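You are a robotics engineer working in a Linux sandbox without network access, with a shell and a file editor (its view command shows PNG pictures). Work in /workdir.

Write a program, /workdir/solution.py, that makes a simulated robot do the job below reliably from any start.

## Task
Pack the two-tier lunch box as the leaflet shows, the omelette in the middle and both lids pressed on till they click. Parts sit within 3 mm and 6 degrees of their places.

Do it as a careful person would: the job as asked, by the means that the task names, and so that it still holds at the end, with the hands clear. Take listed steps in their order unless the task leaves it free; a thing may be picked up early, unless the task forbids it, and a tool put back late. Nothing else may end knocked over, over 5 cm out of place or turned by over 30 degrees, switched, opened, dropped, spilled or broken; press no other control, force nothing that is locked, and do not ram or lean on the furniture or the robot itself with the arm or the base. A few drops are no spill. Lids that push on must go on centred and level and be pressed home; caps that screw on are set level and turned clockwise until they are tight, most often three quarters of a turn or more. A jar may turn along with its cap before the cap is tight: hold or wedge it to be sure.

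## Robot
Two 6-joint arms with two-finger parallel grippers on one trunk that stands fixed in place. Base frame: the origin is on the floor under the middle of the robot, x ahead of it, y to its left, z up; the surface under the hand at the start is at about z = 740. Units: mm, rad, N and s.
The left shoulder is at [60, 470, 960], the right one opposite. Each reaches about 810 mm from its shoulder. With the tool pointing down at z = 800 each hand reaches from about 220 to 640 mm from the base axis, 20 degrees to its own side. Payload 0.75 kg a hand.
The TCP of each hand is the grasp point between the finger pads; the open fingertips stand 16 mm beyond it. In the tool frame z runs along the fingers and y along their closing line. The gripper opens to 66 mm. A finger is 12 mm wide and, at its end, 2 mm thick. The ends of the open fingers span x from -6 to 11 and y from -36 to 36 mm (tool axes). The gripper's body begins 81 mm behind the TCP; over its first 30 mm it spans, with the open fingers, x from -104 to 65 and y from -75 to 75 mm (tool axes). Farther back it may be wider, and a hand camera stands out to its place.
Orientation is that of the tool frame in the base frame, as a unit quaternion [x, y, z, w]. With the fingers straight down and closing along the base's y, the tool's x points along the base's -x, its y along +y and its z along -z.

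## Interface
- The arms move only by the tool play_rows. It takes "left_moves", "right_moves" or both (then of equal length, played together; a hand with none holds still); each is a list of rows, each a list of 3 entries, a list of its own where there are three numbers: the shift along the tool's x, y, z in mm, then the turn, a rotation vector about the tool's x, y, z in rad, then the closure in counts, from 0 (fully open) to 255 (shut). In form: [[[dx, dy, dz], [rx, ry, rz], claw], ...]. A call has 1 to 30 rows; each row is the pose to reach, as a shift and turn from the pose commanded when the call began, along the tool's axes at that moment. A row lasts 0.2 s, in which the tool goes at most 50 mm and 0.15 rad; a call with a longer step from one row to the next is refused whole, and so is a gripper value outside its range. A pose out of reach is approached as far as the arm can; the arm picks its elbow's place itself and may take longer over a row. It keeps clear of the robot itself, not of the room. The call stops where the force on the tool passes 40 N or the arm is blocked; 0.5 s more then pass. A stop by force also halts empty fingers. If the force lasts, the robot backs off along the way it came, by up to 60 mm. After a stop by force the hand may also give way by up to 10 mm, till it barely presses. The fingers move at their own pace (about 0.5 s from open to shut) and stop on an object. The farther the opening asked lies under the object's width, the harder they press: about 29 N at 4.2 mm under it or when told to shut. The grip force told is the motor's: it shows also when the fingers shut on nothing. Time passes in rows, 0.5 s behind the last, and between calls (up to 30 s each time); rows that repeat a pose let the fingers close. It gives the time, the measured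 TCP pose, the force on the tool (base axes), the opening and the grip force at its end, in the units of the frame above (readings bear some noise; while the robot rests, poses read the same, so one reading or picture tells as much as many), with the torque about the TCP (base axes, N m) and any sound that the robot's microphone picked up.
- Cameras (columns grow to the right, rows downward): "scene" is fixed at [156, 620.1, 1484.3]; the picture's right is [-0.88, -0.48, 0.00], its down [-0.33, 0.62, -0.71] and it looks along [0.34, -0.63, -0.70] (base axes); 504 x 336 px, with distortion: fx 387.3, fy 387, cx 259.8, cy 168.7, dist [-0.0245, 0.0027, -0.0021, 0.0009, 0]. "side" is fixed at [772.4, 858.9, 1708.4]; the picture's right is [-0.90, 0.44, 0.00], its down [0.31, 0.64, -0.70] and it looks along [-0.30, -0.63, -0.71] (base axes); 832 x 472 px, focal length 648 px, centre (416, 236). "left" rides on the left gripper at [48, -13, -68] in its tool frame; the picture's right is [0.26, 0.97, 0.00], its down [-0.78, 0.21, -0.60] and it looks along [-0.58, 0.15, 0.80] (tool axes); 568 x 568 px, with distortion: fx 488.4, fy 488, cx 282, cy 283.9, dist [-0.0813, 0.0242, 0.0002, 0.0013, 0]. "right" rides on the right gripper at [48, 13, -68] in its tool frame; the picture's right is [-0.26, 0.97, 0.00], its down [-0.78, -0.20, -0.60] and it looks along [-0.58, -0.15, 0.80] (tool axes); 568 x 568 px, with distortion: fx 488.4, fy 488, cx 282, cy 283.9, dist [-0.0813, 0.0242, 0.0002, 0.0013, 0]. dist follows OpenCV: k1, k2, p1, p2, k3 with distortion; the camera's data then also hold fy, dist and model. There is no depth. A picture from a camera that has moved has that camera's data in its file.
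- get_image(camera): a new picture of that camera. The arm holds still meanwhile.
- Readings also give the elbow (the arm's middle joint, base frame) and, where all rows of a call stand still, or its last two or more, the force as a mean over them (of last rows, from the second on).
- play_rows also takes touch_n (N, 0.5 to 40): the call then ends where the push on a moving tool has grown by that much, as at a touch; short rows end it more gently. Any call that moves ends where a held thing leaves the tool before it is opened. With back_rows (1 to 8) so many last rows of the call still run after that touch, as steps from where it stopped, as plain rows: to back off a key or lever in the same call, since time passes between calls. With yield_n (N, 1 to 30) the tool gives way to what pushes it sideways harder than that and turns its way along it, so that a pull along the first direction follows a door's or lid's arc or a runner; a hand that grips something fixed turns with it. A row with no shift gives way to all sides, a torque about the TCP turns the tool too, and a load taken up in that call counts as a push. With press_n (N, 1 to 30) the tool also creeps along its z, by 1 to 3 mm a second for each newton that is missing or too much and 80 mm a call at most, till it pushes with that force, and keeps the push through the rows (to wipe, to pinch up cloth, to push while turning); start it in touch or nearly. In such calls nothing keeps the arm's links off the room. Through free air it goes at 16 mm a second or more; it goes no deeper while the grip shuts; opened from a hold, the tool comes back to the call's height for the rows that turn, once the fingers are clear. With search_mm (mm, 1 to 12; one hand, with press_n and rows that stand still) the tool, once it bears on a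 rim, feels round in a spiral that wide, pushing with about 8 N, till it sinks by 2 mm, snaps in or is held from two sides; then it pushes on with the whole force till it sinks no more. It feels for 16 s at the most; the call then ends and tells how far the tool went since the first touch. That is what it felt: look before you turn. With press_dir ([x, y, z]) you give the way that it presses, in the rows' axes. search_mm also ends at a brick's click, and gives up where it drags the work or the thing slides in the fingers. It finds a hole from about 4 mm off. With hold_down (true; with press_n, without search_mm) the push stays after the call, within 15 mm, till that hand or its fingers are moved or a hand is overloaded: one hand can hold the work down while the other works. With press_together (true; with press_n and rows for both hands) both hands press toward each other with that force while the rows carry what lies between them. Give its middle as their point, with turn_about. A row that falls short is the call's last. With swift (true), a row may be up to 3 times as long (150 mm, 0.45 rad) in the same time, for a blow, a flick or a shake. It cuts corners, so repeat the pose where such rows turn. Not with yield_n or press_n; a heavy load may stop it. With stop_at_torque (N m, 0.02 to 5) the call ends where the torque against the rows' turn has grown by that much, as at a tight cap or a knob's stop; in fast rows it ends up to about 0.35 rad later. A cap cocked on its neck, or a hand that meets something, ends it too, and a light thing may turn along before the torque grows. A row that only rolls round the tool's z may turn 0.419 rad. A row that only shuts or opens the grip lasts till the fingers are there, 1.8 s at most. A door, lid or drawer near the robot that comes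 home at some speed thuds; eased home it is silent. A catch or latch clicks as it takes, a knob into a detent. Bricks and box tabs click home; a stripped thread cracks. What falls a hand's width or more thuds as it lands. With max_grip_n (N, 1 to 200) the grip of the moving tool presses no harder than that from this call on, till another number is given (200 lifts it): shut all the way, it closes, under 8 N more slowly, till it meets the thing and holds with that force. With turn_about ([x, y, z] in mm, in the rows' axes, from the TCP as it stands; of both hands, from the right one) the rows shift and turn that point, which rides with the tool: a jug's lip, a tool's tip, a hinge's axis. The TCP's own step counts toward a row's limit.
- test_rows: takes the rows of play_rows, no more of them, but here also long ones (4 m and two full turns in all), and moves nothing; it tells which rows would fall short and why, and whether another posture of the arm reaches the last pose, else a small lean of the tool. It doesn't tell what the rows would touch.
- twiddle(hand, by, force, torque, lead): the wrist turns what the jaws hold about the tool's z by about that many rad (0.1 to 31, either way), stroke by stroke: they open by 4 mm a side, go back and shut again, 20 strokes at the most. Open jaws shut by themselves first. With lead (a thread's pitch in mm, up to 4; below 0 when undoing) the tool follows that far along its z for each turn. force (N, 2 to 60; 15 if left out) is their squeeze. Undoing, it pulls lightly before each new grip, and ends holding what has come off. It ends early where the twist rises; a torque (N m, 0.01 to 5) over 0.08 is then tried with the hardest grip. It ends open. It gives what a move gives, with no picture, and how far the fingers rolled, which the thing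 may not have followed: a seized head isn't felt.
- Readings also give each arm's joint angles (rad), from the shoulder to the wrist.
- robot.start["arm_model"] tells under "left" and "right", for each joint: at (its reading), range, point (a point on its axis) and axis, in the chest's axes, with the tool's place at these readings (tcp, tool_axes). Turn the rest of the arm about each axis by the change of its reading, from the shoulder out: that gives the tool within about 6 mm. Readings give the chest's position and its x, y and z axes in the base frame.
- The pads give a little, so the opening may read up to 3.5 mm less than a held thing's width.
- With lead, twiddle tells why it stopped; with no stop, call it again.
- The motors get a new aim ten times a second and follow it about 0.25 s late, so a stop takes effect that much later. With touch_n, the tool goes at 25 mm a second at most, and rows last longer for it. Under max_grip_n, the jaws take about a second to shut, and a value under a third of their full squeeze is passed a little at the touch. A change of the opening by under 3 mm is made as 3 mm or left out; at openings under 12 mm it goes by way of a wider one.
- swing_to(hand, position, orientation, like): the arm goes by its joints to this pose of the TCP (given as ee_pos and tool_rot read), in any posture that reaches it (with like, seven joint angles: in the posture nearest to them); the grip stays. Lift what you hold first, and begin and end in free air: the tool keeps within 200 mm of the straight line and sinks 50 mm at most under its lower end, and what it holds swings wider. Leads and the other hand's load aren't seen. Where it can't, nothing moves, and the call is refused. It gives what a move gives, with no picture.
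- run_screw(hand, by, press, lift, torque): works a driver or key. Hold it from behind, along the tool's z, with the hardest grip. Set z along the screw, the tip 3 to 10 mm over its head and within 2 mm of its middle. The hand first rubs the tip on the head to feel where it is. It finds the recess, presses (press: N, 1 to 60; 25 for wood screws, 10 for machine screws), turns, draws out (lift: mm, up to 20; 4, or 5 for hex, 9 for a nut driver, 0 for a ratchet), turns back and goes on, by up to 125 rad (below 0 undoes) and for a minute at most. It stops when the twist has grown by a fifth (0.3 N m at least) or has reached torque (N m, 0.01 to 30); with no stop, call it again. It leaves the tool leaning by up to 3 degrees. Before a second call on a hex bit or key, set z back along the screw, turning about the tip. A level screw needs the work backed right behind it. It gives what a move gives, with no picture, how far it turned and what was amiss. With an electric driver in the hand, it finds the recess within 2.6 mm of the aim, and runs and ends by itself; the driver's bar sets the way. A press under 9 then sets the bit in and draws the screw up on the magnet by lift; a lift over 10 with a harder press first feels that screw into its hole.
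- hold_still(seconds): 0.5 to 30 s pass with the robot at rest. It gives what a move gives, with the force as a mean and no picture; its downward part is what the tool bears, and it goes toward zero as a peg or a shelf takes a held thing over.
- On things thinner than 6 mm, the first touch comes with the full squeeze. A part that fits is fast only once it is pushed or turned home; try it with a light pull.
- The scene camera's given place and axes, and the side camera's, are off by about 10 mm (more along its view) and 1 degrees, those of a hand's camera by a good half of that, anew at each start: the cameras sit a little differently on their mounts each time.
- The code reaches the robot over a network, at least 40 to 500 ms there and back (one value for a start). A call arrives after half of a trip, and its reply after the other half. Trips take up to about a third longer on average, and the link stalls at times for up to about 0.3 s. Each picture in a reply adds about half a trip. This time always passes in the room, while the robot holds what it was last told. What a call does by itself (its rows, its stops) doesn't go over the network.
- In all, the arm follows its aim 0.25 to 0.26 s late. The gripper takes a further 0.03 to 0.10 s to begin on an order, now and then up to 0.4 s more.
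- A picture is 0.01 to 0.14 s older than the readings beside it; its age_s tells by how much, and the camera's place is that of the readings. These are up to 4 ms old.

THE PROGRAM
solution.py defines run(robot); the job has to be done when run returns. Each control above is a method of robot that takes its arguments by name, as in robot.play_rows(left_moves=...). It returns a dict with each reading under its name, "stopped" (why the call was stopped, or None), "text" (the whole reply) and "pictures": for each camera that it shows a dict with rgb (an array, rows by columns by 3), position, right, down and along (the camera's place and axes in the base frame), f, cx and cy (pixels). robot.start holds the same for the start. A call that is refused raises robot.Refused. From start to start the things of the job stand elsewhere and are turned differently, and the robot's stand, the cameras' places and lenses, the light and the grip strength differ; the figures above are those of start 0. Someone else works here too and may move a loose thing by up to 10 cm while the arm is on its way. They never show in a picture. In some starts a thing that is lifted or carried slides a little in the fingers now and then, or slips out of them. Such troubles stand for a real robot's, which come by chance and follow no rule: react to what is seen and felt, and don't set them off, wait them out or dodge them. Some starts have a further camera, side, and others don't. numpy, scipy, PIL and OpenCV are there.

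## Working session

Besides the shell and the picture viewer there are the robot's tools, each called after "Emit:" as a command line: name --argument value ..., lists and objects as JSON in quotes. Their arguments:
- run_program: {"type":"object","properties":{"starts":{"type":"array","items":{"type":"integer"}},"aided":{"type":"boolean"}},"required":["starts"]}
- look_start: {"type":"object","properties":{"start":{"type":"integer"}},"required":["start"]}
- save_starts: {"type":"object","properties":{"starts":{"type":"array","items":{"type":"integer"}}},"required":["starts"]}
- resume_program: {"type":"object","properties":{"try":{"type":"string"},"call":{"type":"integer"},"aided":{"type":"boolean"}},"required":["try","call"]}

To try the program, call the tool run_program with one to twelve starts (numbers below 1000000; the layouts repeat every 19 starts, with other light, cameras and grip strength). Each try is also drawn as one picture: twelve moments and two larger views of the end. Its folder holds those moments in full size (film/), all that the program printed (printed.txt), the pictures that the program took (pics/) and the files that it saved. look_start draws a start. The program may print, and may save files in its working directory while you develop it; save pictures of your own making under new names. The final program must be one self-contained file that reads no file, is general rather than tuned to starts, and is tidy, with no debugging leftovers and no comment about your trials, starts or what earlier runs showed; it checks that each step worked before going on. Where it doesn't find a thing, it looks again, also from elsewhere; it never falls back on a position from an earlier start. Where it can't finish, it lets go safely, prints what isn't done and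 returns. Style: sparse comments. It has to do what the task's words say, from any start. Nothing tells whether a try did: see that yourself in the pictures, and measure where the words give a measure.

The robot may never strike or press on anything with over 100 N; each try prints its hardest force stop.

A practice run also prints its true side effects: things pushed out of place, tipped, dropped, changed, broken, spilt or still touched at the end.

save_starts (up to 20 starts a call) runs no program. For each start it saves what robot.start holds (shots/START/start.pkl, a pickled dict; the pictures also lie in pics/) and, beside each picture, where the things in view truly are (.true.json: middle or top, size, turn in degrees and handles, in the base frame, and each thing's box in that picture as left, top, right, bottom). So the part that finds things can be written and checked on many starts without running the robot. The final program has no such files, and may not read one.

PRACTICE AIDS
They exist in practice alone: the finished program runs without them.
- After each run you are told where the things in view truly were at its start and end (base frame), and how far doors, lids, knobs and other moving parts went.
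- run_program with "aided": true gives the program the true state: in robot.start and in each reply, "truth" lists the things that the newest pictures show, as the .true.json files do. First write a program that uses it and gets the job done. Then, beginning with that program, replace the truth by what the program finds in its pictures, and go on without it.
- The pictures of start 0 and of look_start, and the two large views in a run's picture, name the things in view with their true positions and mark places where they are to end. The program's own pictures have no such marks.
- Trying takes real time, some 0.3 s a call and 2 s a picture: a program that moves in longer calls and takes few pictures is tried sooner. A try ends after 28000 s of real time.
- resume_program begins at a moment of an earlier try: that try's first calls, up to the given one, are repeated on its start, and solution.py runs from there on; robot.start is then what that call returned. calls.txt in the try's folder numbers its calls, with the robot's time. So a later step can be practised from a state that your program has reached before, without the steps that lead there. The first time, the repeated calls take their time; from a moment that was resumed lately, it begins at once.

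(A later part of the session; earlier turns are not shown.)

View /workdir/v/a.png

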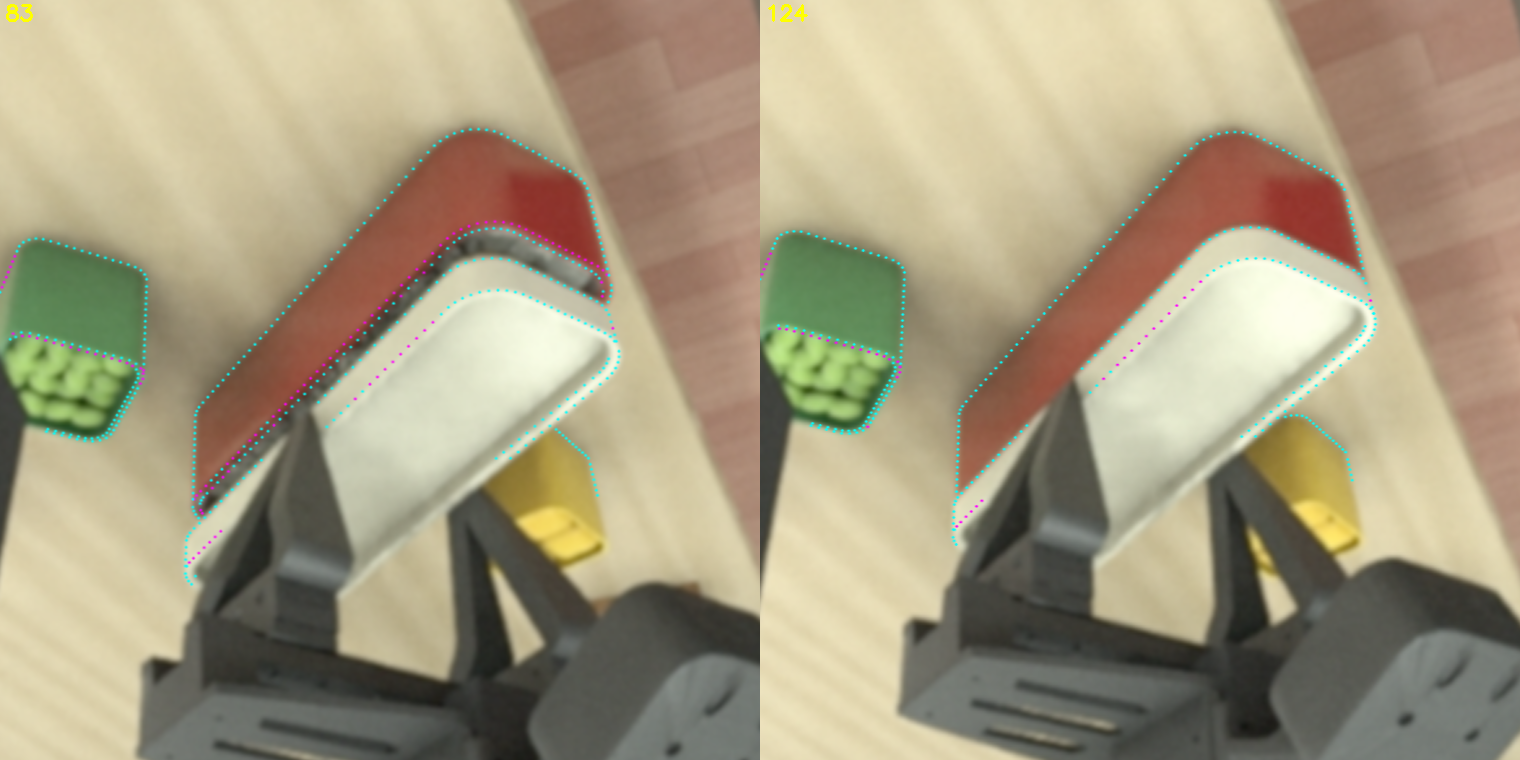

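```bash
cd /workdir && ls && cat mk.sh && wc -l src/*.py && cat src/job.py
```

```text
__pycache__
an1.py
an2.py
an3.py
an4.py
an5.py
bundle.py
calls.py
camfit.pkl
camfit.py
camfit.txt
camfit0.pkl
crop.py
dev.py
dims.pkl
edge.pkl
ekf.pkl
ev.sh
ff3.py
finger.pkl
fingerfit.py
fingerfit2.py
kinfit.py
kinfit2.py
kinfit3.py
layouts.py
mk.sh
mont.py
old
ov0.py
pics
replay.py
runs
shots
solution.py
spot_19.pkl
spot_24.pkl
src
start0
summ.py
t_cnt.py
t_col.py
t_edge.py
t_ekf.py
t_find.py
t_in.py
t_mount.py
t_plan.py
t_ribs.py
t_ring.py
t_show.py
t_spot.py
t_spot2.py
v
zoom.py
cd /workdir; cat src/kin.py src/vis.py src/parts.py src/spot.py src/belief.py src/arm.py src/world.py src/plan.py src/job.py "$@" > solution.py; python -m py_compile solution.py
  181 src/arm.py
   91 src/belief.py
   45 src/dbg.py
   40 src/exp1.py
   23 src/exp2.py
   13 src/exp3.py
   74 src/exp4.py
   23 src/exp5.py
   12 src/exp6.py
   11 src/exp7.py
   25 src/exph.py
  370 src/job.py
  101 src/kin.py
   99 src/parts.py
  132 src/plan.py
   56 src/spot.py
  246 src/vis.py
   89 src/world.py
 1631 total


Seat = namedtuple("Seat", "parent height entry clear")
SEATS = {"inner": Seat("rice", 36, 6, 6), "upper": Seat("inner", 10, 8, 8), "divider": Seat("upper", 4, 28, 28),
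         "lid": Seat("upper", 25, 7, 24), **{cup: Seat("upper", 4, 28, 41) for cup in CUPS}}
POCKET_SEAT = Seat("rack", RACK_FLOOR, 12, 12)
LID_FACES = {"inner": 10, "lid": 28}
STEPS = (("inner", 0), ("upper", 0), ("divider1", SLOT), ("divider2", -SLOT),
         ("bean", 2 * SLOT), ("omelette", 0), ("tomato", -2 * SLOT), ("lid", 0))
SURVEY = ((380, 270, 0.35), (570, 290, -0.1), (560, 90, 0.6), (360, 60, 0.9))
STILL = np.zeros(3)


def corners(body):
    return np.array([[x, y, 0] for x in (-0.5, 0.5) for y in (-0.5, 0.5)]) * body.size


def misfit(body, T):
    """How far the corners of a thing's foot are from where they would be at T."""
    return apply(inv(T) @ body.at(), corners(body)) - corners(body)


class Packer(World):
    def __init__(self, robot):
        super().__init__(robot)
        self.seated, self.heard = set(), 0

    def clicks(self):
        return sum(arm.clicks for arm in self.arms)

    def floor(self, arm):
        """The fingertips' height on the way, so that what they hold passes over all else."""
        top = max([T[2, 3] + b.size[2] for b, T in self.scene().items() if b.mover() is not arm.held] + [TABLE + 55])
        return top + 25 + (arm.tip()[2] - apply(arm.held.at(), corners(arm.held))[:, 2].min() if arm.held else 30)

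    def park(self, arm):
        T = pose([300, -340 * SIGN[arm.side], 990], down(0.3 * SIGN[arm.side]))
        if np.linalg.norm(arm.at()[:3, 3] - T[:3, 3]) > 40:
            arm.travel(T, self.floor(arm))

    def aim(self, arm, point, yaw, pitch, away):
        """A hand pose from which the camera looks at a point; it leans as far as the reach demands."""
        for lean in np.arange(pitch, 0.9, 0.05):
            R = down(yaw * SIGN[arm.side], lean)
            T = pose(point - R @ (arm.mount[:3, 2] * away + arm.mount[:3, 3]), R)
            if arm.span(T) < 590:
                break
        return arm.within(T)

    def scan(self, arm, point, yaw, away, roots):
        self.park(arm.mate)
        arm.claw = 0.0
        arm.travel(self.aim(arm, np.array([*point[:2], TABLE]), yaw, -0.25, away), TABLE + 160)
        shot = arm.shoot()
        for root in roots:
            self.locate(arm, shot, root)
        debug_look(self, arm, shot, {}, ())  #D

    def missing(self):
        return [b for b in self.things.values() if b.parent is None and not b.known()]

    def survey(self, turn=0.0, thorough=False):
        for arm, (x, y, yaw) in itertools.product(self.arms, SURVEY):
            roots = [b for b in self.things.values() if b.parent is None] if thorough else self.missing()
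            if roots and not arm.held:
                self.scan(arm, [x, -SIGN[arm.side] * y], yaw + turn, 400, roots)

    def find(self):
        """Looks for what is missing: round its last place, then all over the table."""
        for root in self.missing():
            place = root.at()[:3, 3]
            arm = min((a for a in self.arms if not a.held), key=lambda a: np.linalg.norm(a.shoulder - place))
            for yaw, ahead in ((0.5, 40), (1.2, -20), (-0.2, 80)):
                if place[0] > 150 and not root.known():
                    self.scan(arm, place + [ahead, 0, 0], yaw, 360, self.missing())
        self.survey(0.5)
        self.survey(-0.4)
        if self.missing():
            raise Trouble("can't find the " + ", ".join(b.name for b in self.missing()))

    def lose(self, body):
        body.mover().merit = 0.0
        raise Trouble(f"the {body.name} isn't where it was")

    def watch(self, arm, point, busy):
        """Brings the idle hand to where it sees a point from the side, clear of the other hand at the pose busy."""
        taken = np.vstack([apply(raised(busy, h), hand_points(66)) for h in range(0, 250, 40)])[::3]
        for away in range(300, 460, 15):
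            T = self.aim(arm, point, 1.4, 0.28, away)
            if np.linalg.norm(apply(T, hand_points(66))[::3, None] - taken, axis=2).min() > 55:
                break
        arm.claw = 0.0
        arm.travel(T, self.floor(arm))

    def approach(self, arm, body, grasp, opening):
        """Brings the hand to just over a thing, looking at it on the way."""
        planned = body.at()
        over = lambda h: raised(body.at() @ grasp, body.size[2] - apply(grasp, TIP)[2] + h)
        self.park(arm.mate)
        arm.claw = claw_for(opening)
        arm.travel(over(70), self.floor(arm))
        for height, pace in ((14, 10), (7, 6)):
            if not self.look(arm, body):
                self.lose(body)
            if np.abs(misfit(body, planned)).max() > 20:
                raise Trouble(f"the {body.name} has been moved")
            arm.line(over(height), pace)
        arm.settle(over(7), sideways=1.2, height=2.5)

    def pick(self, arm, body, grasp):
        hold = HOLDS[body.kind]
        self.approach(arm, body, grasp, hold.opening)
        arm.line(body.at() @ grasp, 6)
        state(arm, 'down', body.at() @ grasp)  #D
        if arm.tip()[2] > apply(body.at() @ grasp, TIP)[2] + 7:
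            raise Trouble(f"the fingers met something at the {body.name}")
        arm.settle(body.at() @ grasp, sideways=1.2, height=1.0, tries=4)
        arm.grip(0, max_grip_n=hold.force)
        state(arm, 'gripped', body.at() @ grasp)  #D
        if abs(arm.opening - hold.width + 0.5) > min(hold.width / 2, 3):
            arm.grip(hold.opening)
            self.lose(body)
        self.take(arm, body)
        arm.line(raised(arm.at(), 22), 8, STILL)
        self.check_hold(arm)

    def take(self, arm, body):
        """From now on the thing rides with the hand, squared up and centred by the jaws."""
        if body.parent is None or body.parent.kind == "rack":
            body.home = body.parent, body.local()
        inside = pose(-TIP) @ inv(arm.at()) @ body.at()
        across = inside[:3, np.abs(inside[1, :3]).argmax()]
        inside = pose(TIP, rotmat(np.cross(across * np.sign(across[1]), [0, 1, 0]))) @ inside
        inside[1, 3] = 0
        self.nudge(body.mover())
        body.put(arm, inside, spread(1.2, 0.5, 1.2, 1.2, 2.5, 1), spread(2, 0.3, 3, 0.7, 4, 0.7), inv(inside) @ pose(TIP))
        arm.held, body.merit = body, 1.0
        self.seated.discard(body)

    def nudge(self, body):
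        if body.parent is None:
            self.belief.loosen(body.index, planar(1, 0.7))

    def check_hold(self, arm):
        """Whether the hand's camera shows what it holds."""
        body = arm.held
        if arm.opening < 0.3 * HOLDS[body.kind].width:
            raise Trouble(f"the {body.name} has slipped out")
        self.belief.loosen(body.index, body.slack * 0.1)
        seen = self.look(arm, body)
        if not seen:
            self.belief.loosen(body.index, body.slack)
        log('   in hand', fmt(body.local()), apply(inv(body.local()), TIP))  #D
        return bool(seen)

    def let_go(self, arm, parent):
        body, T = arm.held, arm.held.at()
        arm.grip(release(body))
        arm.held = None
        if parent:
            self.nudge(parent.mover())
            body.put(parent, inv(parent.at()) @ T, spread(1, 1, 1.5, 1.5, 1, 1))
        else:
            body.lay(T, 2, 2)
        arm.line(raised(arm.at(), body.size[2] + T[2, 3] - arm.tip()[2] + 12), 6, STILL)
        arm.line(raised(arm.at(), 60))

    def set_down(self, arm, goal):
        body = arm.held
        hand = lambda h: raised(goal, h) @ inv(body.local())
        arm.travel(hand(25), self.floor(arm))
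        self.check_hold(arm) or self.check_hold(arm)
        arm.settle(hand(6), sideways=2, height=2)
        arm.line(hand(-3), 4, STILL)
        log('   down', misfit(body, goal).round(1).tolist())  #D
        if misfit(body, goal)[:, 2].min() > 7:
            raise Trouble(f"something is in the way of the {body.name}")
        self.let_go(arm, None)
        if not self.look(arm, body):
            self.lose(body)

    def inspect(self, arm, parent):
        """Both cameras look at the held thing and at what it goes into."""
        body, own = arm.held, self.check_hold(arm)
        seen = self.look(arm.mate, parent.mover(), body)
        if parent.mover() not in seen:
            self.lose(parent)
        if not own and body not in seen:
            raise Trouble(f"the {body.name} can't be seen in the hand")

    def insert(self, arm, parent, place, seat):
        """Lowers what the hand holds to a place in its parent's frame, and lets go once it sits there."""
        body, goal = arm.held, lambda: parent.at() @ place
        hand = lambda h: raised(goal(), h) @ inv(body.local())
        self.park(arm.mate)
        arm.travel(hand(seat.clear + 25), self.floor(arm))
        self.watch(arm.mate, apply(goal(), 10 * UP), hand(0))
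        for attempt in range(4):
            self.inspect(arm, parent)
            log('   gaps', misfit(body, goal()).round(1).tolist())  #D
            if seat.clear > seat.entry:
                arm.settle(hand(seat.clear + 6), sideways=1.2, height=2.5)
            arm.line(hand(seat.entry + 8), 6)
            self.inspect(arm, parent)
            log('   gaps', misfit(body, goal()).round(1).tolist())  #D
            arm.settle(hand(seat.entry + 3.5), apply(body.local(), corners(body)), 0.7, 1.8)
            for height in np.linspace(seat.entry - 5, -5, int(seat.entry / 10) + 2):
                arm.line(hand(height), 4, STILL)
                state(arm, f'lower {height:.0f} {misfit(body, goal()).round(1).tolist()}', hand(0))  #D
                if misfit(body, goal())[:, 2].mean() > max(height, 0) + 3:
                    break
            self.nudge(parent.mover())
            self.inspect(arm, parent)
            log('   gaps end', attempt, misfit(body, goal()).round(1).tolist())  #D
            if misfit(body, goal())[:, 2].max() < 3.5:
                self.let_go(arm, parent)
                return self.confirm(body, place)
            arm.line(hand(seat.clear + 20), 8, STILL)
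        raise Trouble(f"the {body.name} doesn't go in")

    def confirm(self, body, place):
        """Checks with both cameras that a thing sits in its place."""
        seen = [body in self.look(arm, body, body.mover()) for arm in self.arms]
        gaps = misfit(body, body.parent.at() @ place)
        log('   placed', body.name, seen, fmt(inv(place) @ body.local()))  #D
        if not any(seen) or gaps[:, 2].max() > 3.8 or np.linalg.norm(gaps[:, :2].mean(0)) > 2.8:
            self.seated.discard(body)
            self.belief.loosen(body.index, spread(2, 2, 2, 3, 2, 2))
            raise Trouble(f"the {body.name} doesn't sit right")
        play = spread(0.4, 0.4, 0.4, 0.2, 0.1, 0.2) if body.size[0] > 100 else spread(1.2, 0.8, 0.3, 1, 1, 1.5)
        body.put(body.parent, place, play)

    def press(self, body):
        """Presses on a lid with shut fingers till it clicks."""
        arm = min(self.arms, key=lambda a: a.tip()[2] + np.linalg.norm(a.tip() - body.at()[:3, 3]))
        place = pose([0, 0, SEATS[body.kind].height], rz(np.pi * np.round(heading(body.local()) / np.pi)))
        yaw = heading(arm.at()) + np.pi
        for x in (0, 45, -45):
            if self.clicks() == self.heard:
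                over = lambda h: pose(apply(body.at(), np.array([x, 0, LID_FACES[body.kind] + h])), down(yaw)) @ pose(-TIP)
                arm.travel(over(50), over(50)[2, 3] - TIP[2])
                if not self.look(arm, body):
                    self.lose(body)
                arm.grip(0, max_grip_n=200)
                arm.settle(over(6), sideways=1.2, height=2)
                arm.line(over(-2), 4, STILL)
                for force in range(5, 36, 5):
                    if self.clicks() == self.heard:
                        arm.line(over(-2), 4, -force * UP)
                        state(arm, f'press {force}', over(0))  #D
                arm.line(over(0), 4, STILL)
                arm.line(over(50), 10, STILL)
                arm.grip(66)
                self.nudge(body.mover())
        self.belief.loosen(body.index, spread(0.5, 0.5, 1.5, 1, 0.7, 0.5))
        self.confirm(body, place)
        if self.clicks() == self.heard:
            raise Trouble(f"the {body.name} doesn't click")

    def tow(self, body):
        """Draws a thing that is out of reach nearer with the fingertips."""
        move = tows(self.arms, body, self.apart(body))
        if not move:
            raise Trouble(f"the {body.name} is out of reach")
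        log('tow', body.name, move.arm.side, move.cost, fmt(move.grasp), fmt(body.at()), fmt(move.goal))  #D
        arm, push = move.arm, -5 * UP * (body.kind == "lid")
        self.approach(arm, body, move.grasp, TOW_OPENING)
        arm.line(raised(body.at() @ move.grasp, -2 * push.any()), 4, push)
        state(arm, 'tow', body.at() @ move.grasp)  #D
        arm.line(raised(move.goal @ move.grasp, -2 * push.any()), 6, push)
        state(arm, 'towed', move.goal @ move.grasp)  #D
        arm.line(raised(arm.at(), 30), 6, STILL)
        body.lay(move.goal, 10, 10)
        body.merit = 0.0
        self.find()

    def apart(self, body):
        """The scene without what rides on a thing."""
        return {b: T for b, T in self.scene().items() if b is body or b.mover() is not body}

    def fetch(self, body, goal, lean=20):
        """Picks a thing up so that it can be set down at goal, by way of a nearer spot if need be."""
        for _ in range(4):
            scene = self.apart(body)
            move = route(picks(self.arms, body, scene, lean), body, goal, scene)
            if move:
                log('fetch', body.name, move.arm.side, move.cost, fmt(move.grasp))  #D
                self.pick(move.arm, body, move.grasp)
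                return move
            self.put_aside(body, goal, {})
        raise Trouble(f"no way to bring the {body.name}")

    def put_aside(self, body, goal, keep_free):
        if not picks(self.arms, body, self.apart(body), 40):
            return self.tow(body)
        move = stage(self.arms, body, goal, self.apart(body), keep_free)
        if not move:
            raise Trouble(f"no room for the {body.name}")
        log('aside', body.name, move.arm.side, move.cost, fmt(move.grasp), fmt(move.goal))  #D
        self.pick(move.arm, body, move.grasp)
        self.set_down(move.arm, move.goal)

    def make_room(self):
        """Has the box stand free, where both hands can work on it."""
        rice = self.things["rice"]
        scene = {b: T for b, T in self.scene().items() if b.parent is None}
        site, blockers = choose_site(rice, scene, 400 if self.seated else 60)
        log('site', site is not None and fmt(site), [b.name for b in blockers])  #D
        for body in blockers:
            spare = rice.at() if site is None else site
            self.put_aside(body, raised(spare, 50), {Body(Belief(), "rice"): spare})
        if site is not None:
            move = self.fetch(rice, site, 40)
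            self.set_down(move.arm, move.goal)

    def pack(self, body, x):
        seat = SEATS[body.kind]
        parent = self.things[seat.parent]
        if body not in self.seated:
            self.make_room()
            planned, self.heard = parent.at(), self.clicks()
            move = self.fetch(body, planned @ pose([x, 0, seat.height]))
            self.insert(move.arm, parent, inv(planned) @ move.goal, seat)
            self.seated.add(body)
        if body.kind in LID_FACES:
            self.press(body)

    def recover(self):
        """Gets the hands clear and empty, and finds whatever has gone astray."""
        for arm in self.arms:
            body = arm.held
            arm.send([arm.command] * 3)
            if body and arm.opening < 0.3 * HOLDS[body.kind].width:
                body.lay(body.at(), 10, 10)
                arm.held, body.merit = None, 0.0
            if arm.tip()[2] < self.floor(arm) - 30:
                arm.line(raised(arm.at(), 45), 8, STILL)
        self.find()
        for arm in self.arms:
            if arm.held:
                parent, place = arm.held.home
                self.park(arm.mate)
                self.insert(arm, parent, place, POCKET_SEAT) if parent else self.set_down(arm, place)

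    def persist(self, step, *args):
        for attempt in range(6):
            try:
                if attempt:
                    self.recover()
                step(*args)
                return True
            except Trouble as trouble:
                print(f"Trouble: {trouble}.")
                log('TROUBLE', trouble)  #D
        return False

    def work(self):
        """Packs the box and returns the parts that aren't in it."""
        left = list(STEPS)
        if self.persist(self.survey, 0.0, True) and self.persist(self.find):
            while left and self.persist(self.pack, self.things[left[0][0]], left[0][1]):
                left.pop(0)
        for arm in self.arms:
            self.persist(self.park, arm)
        return [name for name, _ in left]


def run(robot):
    left = Packer(robot).work()
    print("Not packed: " + ", ".join(left) + "." if left else "The lunch box is packed.")
```

```bash
cd /workdir && cat src/plan.py src/world.py
```

```text
Hold = namedtuple("Hold", "height opening width force turns offsets")
Move = namedtuple("Move", "cost arm grasp goal")
ALONG = (0, 20, 40, 55)
HOLDS = {"rice": Hold(20, 66, 58, 28, (0, 2), ALONG), "inner": Hold(6, 66, 58, 22, (0, 2), ALONG),
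         "upper": Hold(14, 66, 52, 20, (0, 2), ALONG), "lid": Hold(6, 66, 58, 22, (0, 2), ALONG),
         "divider": Hold(21, 22, 3, 15, (1, 3), (0,)), **{cup: Hold(30.5, 58, 44, 12, (0, 1, 2, 3), (0,)) for cup in CUPS}}
TOW_OPENING = 28
SHOULDERS = np.array([[60.0, 470], [60, -470]])


def grasps(body, lean):
    """Hand poses in the thing's frame, with their costs. Leaning and off-centre grasps reach farther."""
    hold, found = HOLDS[body.kind], []
    pitches = [p for p in (0, 7, -7, 14, -14, 20, -20, 27, 33, 39) if abs(p) <= lean]
    for turn, pitch, offset, roll in itertools.product(hold.turns, pitches, hold.offsets, (0, 4, -4, 7, -7) if lean > 25 else (0,)):
        if offset <= (20 if lean < 25 else 55):
            R = down(turn * np.pi / 2, np.radians(pitch), np.radians(roll))
            tip = rz(turn * np.pi / 2) @ [-offset * np.sign(pitch), 0, hold.height + 6 * np.sin(np.radians(abs(pitch)))]
            cost = 0.5 * abs(pitch) + 0.02 * pitch ** 2 + (0.6 if body.kind == "rice" else 0.3) * offset + 4 * abs(roll)
            found.append((cost, pose(tip, R) @ pose(-TIP)))
    return found


def strain(arm, T, points, scene):
    """The cost of a hand pose among the things of a scene; infinite where it can't be taken."""
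    span = arm.span(T)
    if span > REACH or T[0, 3] < 215 or not arm.reaches(T):
        return np.inf
    P = apply(T, points)
    gaps = [distance(P, at, body.size).min() for body, at in scene.items() if np.linalg.norm(at[:3, 3] - T[:3, 3]) < 260]
    gap = min(gaps + [P[:, 2].min() - TABLE + 8])
    if gap < 0:
        return np.inf
    outside = np.maximum(np.abs(P[:, 1]) - 330, 0).max() + 6 * max(250 - T[0, 3], 0)
    return 0.25 * max(14 - gap, 0) ** 2 + 0.3 * max(span - 575, 0) + 1.5 * abs(arm.joints(T)[5]) + 0.05 * outside


def picks(arms, body, scene, lean):
    points, rest = hand_points(HOLDS[body.kind].opening), {b: T for b, T in scene.items() if b is not body}
    if body.kind == "divider":
        rest = {b: T for b, T in rest.items() if b.kind != "upper"}
    found = [Move(cost + strain(arm, scene[body] @ G, points, rest), arm, G, None) for cost, G in grasps(body, lean) for arm in arms]
    return sorted((m for m in found if m.cost < np.inf), key=lambda m: m.cost)


def route(moves, body, goal, scene):
    """The cheapest of these picks that also sets the thing down at goal, or None."""
    points, best = hand_points(release(body)), Move(np.inf, None, None, None)
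    rest = {b: T for b, T in scene.items() if b is not body and (b.kind, body.kind) != ("upper", "divider")}
    for move in moves:
        for T in turned(goal, body) if move.cost < best.cost else ():
            cost = move.cost + strain(move.arm, T @ move.grasp, points, rest)
            if cost < best.cost:
                best = move._replace(cost=cost, goal=T)
    return best if best.arm else None


def release(body):
    return min(HOLDS[body.kind].width + 12, 66)


def spots(body, xs, ys, step):
    yaws = np.radians(np.arange(0, 90 if body.kind in CUPS else 180, step))
    return np.array([pose([x, y, TABLE], rz(yaw)) for x, y, yaw in itertools.product(xs, ys, yaws)])


def room(body, places, scene):
    """The gaps between a thing at each of many places and each other thing of the scene; the last is to the table's edge."""
    outline = ring(*body.size[:2], min(body.size[0] / 2, 8), 12)[0]
    P = np.einsum("nij,kj->nki", places[:, :3, :3], np.vstack([outline, outline * [0.9, 0, 0]])) + places[:, None, :3, 3]
    edge = np.minimum(P[..., 0] - 205, 290 - np.abs(P[..., 1])).min(1)
    return np.stack([distance(P, T, b.size).min(1) for b, T in scene.items() if b is not body] + [edge], 1)


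def beyond(places, limit):
    """By how much places lie farther than limit from the left and the right shoulder."""
    return np.maximum(np.linalg.norm(places[..., None, :2, 3] - SHOULDERS, axis=-1) - limit, 0)


def choose_site(rice, scene, inertia):
    """Where both hands can fill the box (None: where it is), and the things that have to make way for it."""
    places = np.concatenate([spots(rice, range(270, 470, 10), range(-80, 81, 10), 15), [scene[rice]]])
    others = [b for b in scene if b is not rice]
    gaps = room(rice, places, scene)
    far = np.array([beyond(places @ pose([x, 0, 0]), 568) for x in np.arange(-2, 3) * 2 * SLOT])
    cost = far[1:4].sum((0, 2)) + 20 * np.maximum(np.minimum(far[:3], far[2:]) - 15, 0).sum((0, 2))
    cost += sum(np.maximum(262 - (places @ pose([x, 0, 0]))[:, 0, 3], 0) * 20 for x in (-2 * SLOT, 2 * SLOT))
    cost += 8 * np.abs(places[:, 1, 0]) + 20 * np.maximum(25 - gaps[:, -1], 0)
    cost[-1] -= inertia
    crowding = np.where(gaps[:, :-1] < 18, 1e4, 0.1 * np.maximum(50 - gaps[:, :-1], 0) ** 2)
    moving = np.array([1e4 if b.kind in ("rack", "divider") else 90 if b.kind in CUPS else 150 for b in others])
    best = (cost + np.minimum(crowding, moving).sum(1)).argmin()
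    return places[best] if best < len(places) - 1 else None, [b for b, c, m in zip(others, crowding[best], moving) if c > m]


def stage(arms, body, goal, scene, keep_free):
    """A move to a free spot from which the thing can be taken on to goal, or None."""
    moves = picks(arms, body, scene, 40)
    if not moves:
        return None
    places = spots(body, range(270, 530, 20), range(-240, 241, 20), 22.5)
    gaps = room(body, places, {**scene, **keep_free})
    cost = np.where(gaps.min(1) < 22, np.inf, 0.05 * (np.maximum(60 - gaps[:, :-1], 0) ** 2).sum(1))
    cost += 0.05 * np.linalg.norm(places[:, :3, 3] - scene[body][:3, 3], axis=1)
    first = [any(m.arm is arm for m in moves) for arm in arms]
    second = beyond(goal, 0) < max(beyond(goal, 0).min() + 1, REACH)
    cost += beyond(places, 540)[:, first].min(1) + beyond(places, 540)[:, second].min(1)
    for k in np.argsort(cost + np.random.default_rng(0).uniform(0, 8, len(cost)))[:80]:
        move = route(moves[:60], body, places[k], scene) if cost[k] < np.inf else None
        later = {**scene, **keep_free, body: places[k]}
        if move and route(picks(arms, body, later, 15), body, goal, {b: T for b, T in later.items() if b in scene}):
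            return move
    return None


def tows(arms, body, scene):
    """Fingertips on top of a thing that is out of reach, and a clear way to draw it near; or None."""
    T, rest, found = scene[body], {b: T for b, T in scene.items() if b is not body}, []
    for arm, swing, pitch in itertools.product(arms, (0, -0.4, 0.4), np.radians(np.arange(15, 56, 5))):
        out = T[:3, 3] - arm.shoulder
        hand = pose(T[:3, 3] + (body.size[2] - 6 * (body.kind != "lid")) * UP, down(np.arctan2(out[1], out[0]) + swing, pitch)) @ pose(-TIP)
        found.append(Move(30 * pitch + 5 * abs(swing) + strain(arm, hand, hand_points(TOW_OPENING), rest), arm, inv(T) @ hand, None))
    move = min(found, key=lambda m: m.cost)
    if move.cost < np.inf:
        inward, gaps = unit((move.arm.shoulder - T[:3, 3]) * [1, 1, 0]), np.minimum(room(body, T[None], scene) - 1, 12)
        for lean, length, angle in itertools.product((27, 40), (60, 90, 120, 150), (0, 0.3, -0.3, 0.6, -0.6, 0.9, -0.9)):
            way = np.array([pose(rz(angle) @ inward * d) @ T for d in np.linspace(10, length, 8)])
            if (room(body, way, scene) > gaps).all() and picks(arms, body, {**scene, body: way[-2]}, lean):
                return move._replace(goal=way[-1])
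    return None


NAMES = ("rice", "lid", "inner", "upper", "rack", "divider1", "divider2") + CUPS
SIGHT = {"inner": 0.74, "rice": 0.58, "upper": 0.58}


def turned(T, body):
    """The poses in which a thing looks much as it does at T."""
    return [T @ pose(R=rz(a)) for a in np.arange(0, 6, np.pi / (2 if abs(body.size[0] - body.size[1]) < 10 else 1))]


class World:
    def __init__(self, robot):
        self.belief = Belief()
        self.arms = [Arm(robot, self.belief, side) for side in SIGN]
        self.arms[0].mate, self.arms[1].mate = self.arms[::-1]
        self.things = {name: Body(self.belief, name) for name in NAMES}
        for name, x in (("divider1", POCKET), ("divider2", -POCKET)):
            self.things[name].put(self.things["rack"], pose([x, 0, RACK_FLOOR]), spread(0.5, 0.8, 0.1, 1, 2, 1))

    def scene(self):
        return {b: b.at() for b in self.things.values() if b.known()}

    def blockers(self, arm, body, scene):
        camera = arm.camera()
        reach = np.linalg.norm(scene[body][:3, 3] - camera[:3, 3]) + 180
        views = [(inv(T) @ camera, b.shape) for b, T in scene.items() if b is not body]
        views.append((inv(arm.mate.at()) @ camera, hand_shape(arm.mate.opening)))
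        return [(back, shape) for back, shape in views if np.linalg.norm(back[:3, 3]) < reach]

    def observe(self, arm, shot, body, wanted=False):
        """Fits one thing in a picture and, if it is well seen, takes that in. None: too little of it is in view."""
        others, mover = self.blockers(arm, body, self.scene()), body.mover()
        if len(trace(shot, inv(arm.camera()) @ body.at(), body.shape, others).uv) < (30 if wanted else 70 + 0.6 * body.size.max()):
            return None
        T, D = self.belief.predict(arm, body, self.belief.x)
        own = D[:, mover.index] * mover.slack
        match = search(shot, T, D @ self.belief.P @ D.T + FINE + own @ own.T, body.shape, others)
        if match.score > (0.5 if wanted else 0.62) and not self.belief.update(arm, body, match, FINE):
            if wanted or match.score > 0.75:
                self.belief.loosen(mover.index, mover.slack)
                if not self.belief.update(arm, body, match, FINE, 50):
                    return 0.0
        return match.score

    def look(self, arm, *wanted):
        """Takes a picture, takes in what it shows, and returns those of the wanted things that it does show."""
        shot, camera = arm.shoot(), inv(arm.camera())
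        rest = sorted((b for b in self.scene() if b not in wanted), key=lambda b: -unit(apply(camera, b.at()[:3, 3]))[2])
        scores = {b: self.observe(arm, shot, b, b in wanted) for b in list(wanted) + rest}
        debug_look(self, arm, shot, scores, wanted)  #D
        return [b for b in wanted if (scores[b] or 0) > 0.5]

    def judge(self, arm, shot, lead, group, T):
        """How well a group of things fits a picture with its lead near T, and the lead's match."""
        camera = arm.camera()
        scene = lambda T: {**self.scene(), **{b: T @ inv(lead.at()) @ b.at() for b in group}}
        D = self.belief.predict(arm, SimpleNamespace(at=lambda x: T, chain=list), self.belief.x)[1]
        window = np.sqrt(np.diag(D @ self.belief.P @ D.T)) * [0, 0, 1, 1, 1, 0] + spread(5, 5, 2, 0.4, 0.4, 5 if lead.size[0] > 100 else 12)
        match = search(shot, inv(camera) @ T, np.diag(window ** 2), lead.shape, self.blockers(arm, lead, scene(T)))
        if match.score < SIGHT.get(lead.kind, 0.61) or match.count < 60 + 0.5 * lead.size[0]:
            return 0.0, match
        there = scene(camera @ match.pose)
        rest = [search(shot, inv(camera) @ there[b], np.diag(spread(1.5, 1.5, 1.5, 2, 2, 2) ** 2), b.shape, self.blockers(arm, b, there))
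                for b in group if b is not lead]
        backing = np.average([m.score for m in rest], weights=[m.count + 1 for m in rest]) if rest else match.score
        return (match.score + backing) / 2 * (backing > 0.5), match

    def locate(self, arm, shot, root):
        """Seeks a thing that stands on the table, with all that is on it, anywhere in a picture."""
        group = [b for b in self.things.values() if b.mover() is root]
        lead = max(group, key=lambda b: (b.kind != "divider", b.at()[2, 3] + b.size[2]))
        allowed = (FIELD[..., 0] > 215) & (FIELD[..., 0] < 730)
        for b, T in self.scene().items():
            allowed &= b in group or b.parent is not None or distance(FIELD, T, b.size) > 8
        merit, match = 0.0, None
        for colour, T in spot(shot, arm.camera(), lead, lead.at()[2, 3], allowed):
            turns = sorted(turned(T, lead), key=lambda P: -np.cos(heading(P) - heading(lead.at())))
            for k, P in enumerate(turns if len(group) > 1 else turns[:1]):
                edges, found = self.judge(arm, shot, lead, group, P)
                log('   spot', lead.name, fmt(P)[[0, 1, 5]], '%.2f %.2f %.2f' % (colour, edges, found.score), found.count)  #D
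                if edges and edges + 0.3 * colour - 0.03 * bool(k) > merit:
                    merit, match = edges + 0.3 * colour - 0.03 * bool(k), found
        if match and not (root.known() and self.belief.update(arm, lead, match, ROUGH)) and merit > root.merit - 0.03:
            root.lay(arm.camera() @ match.pose @ inv(lead.at()) @ root.at(), 100, 30)
            root.merit = merit * self.belief.update(arm, lead, match, ROUGH, 60)
            log('   new', root.name, fmt(root.at())[[0, 1, 5]], root.merit)  #D
        elif match:
            root.merit = max(root.merit, merit)
```

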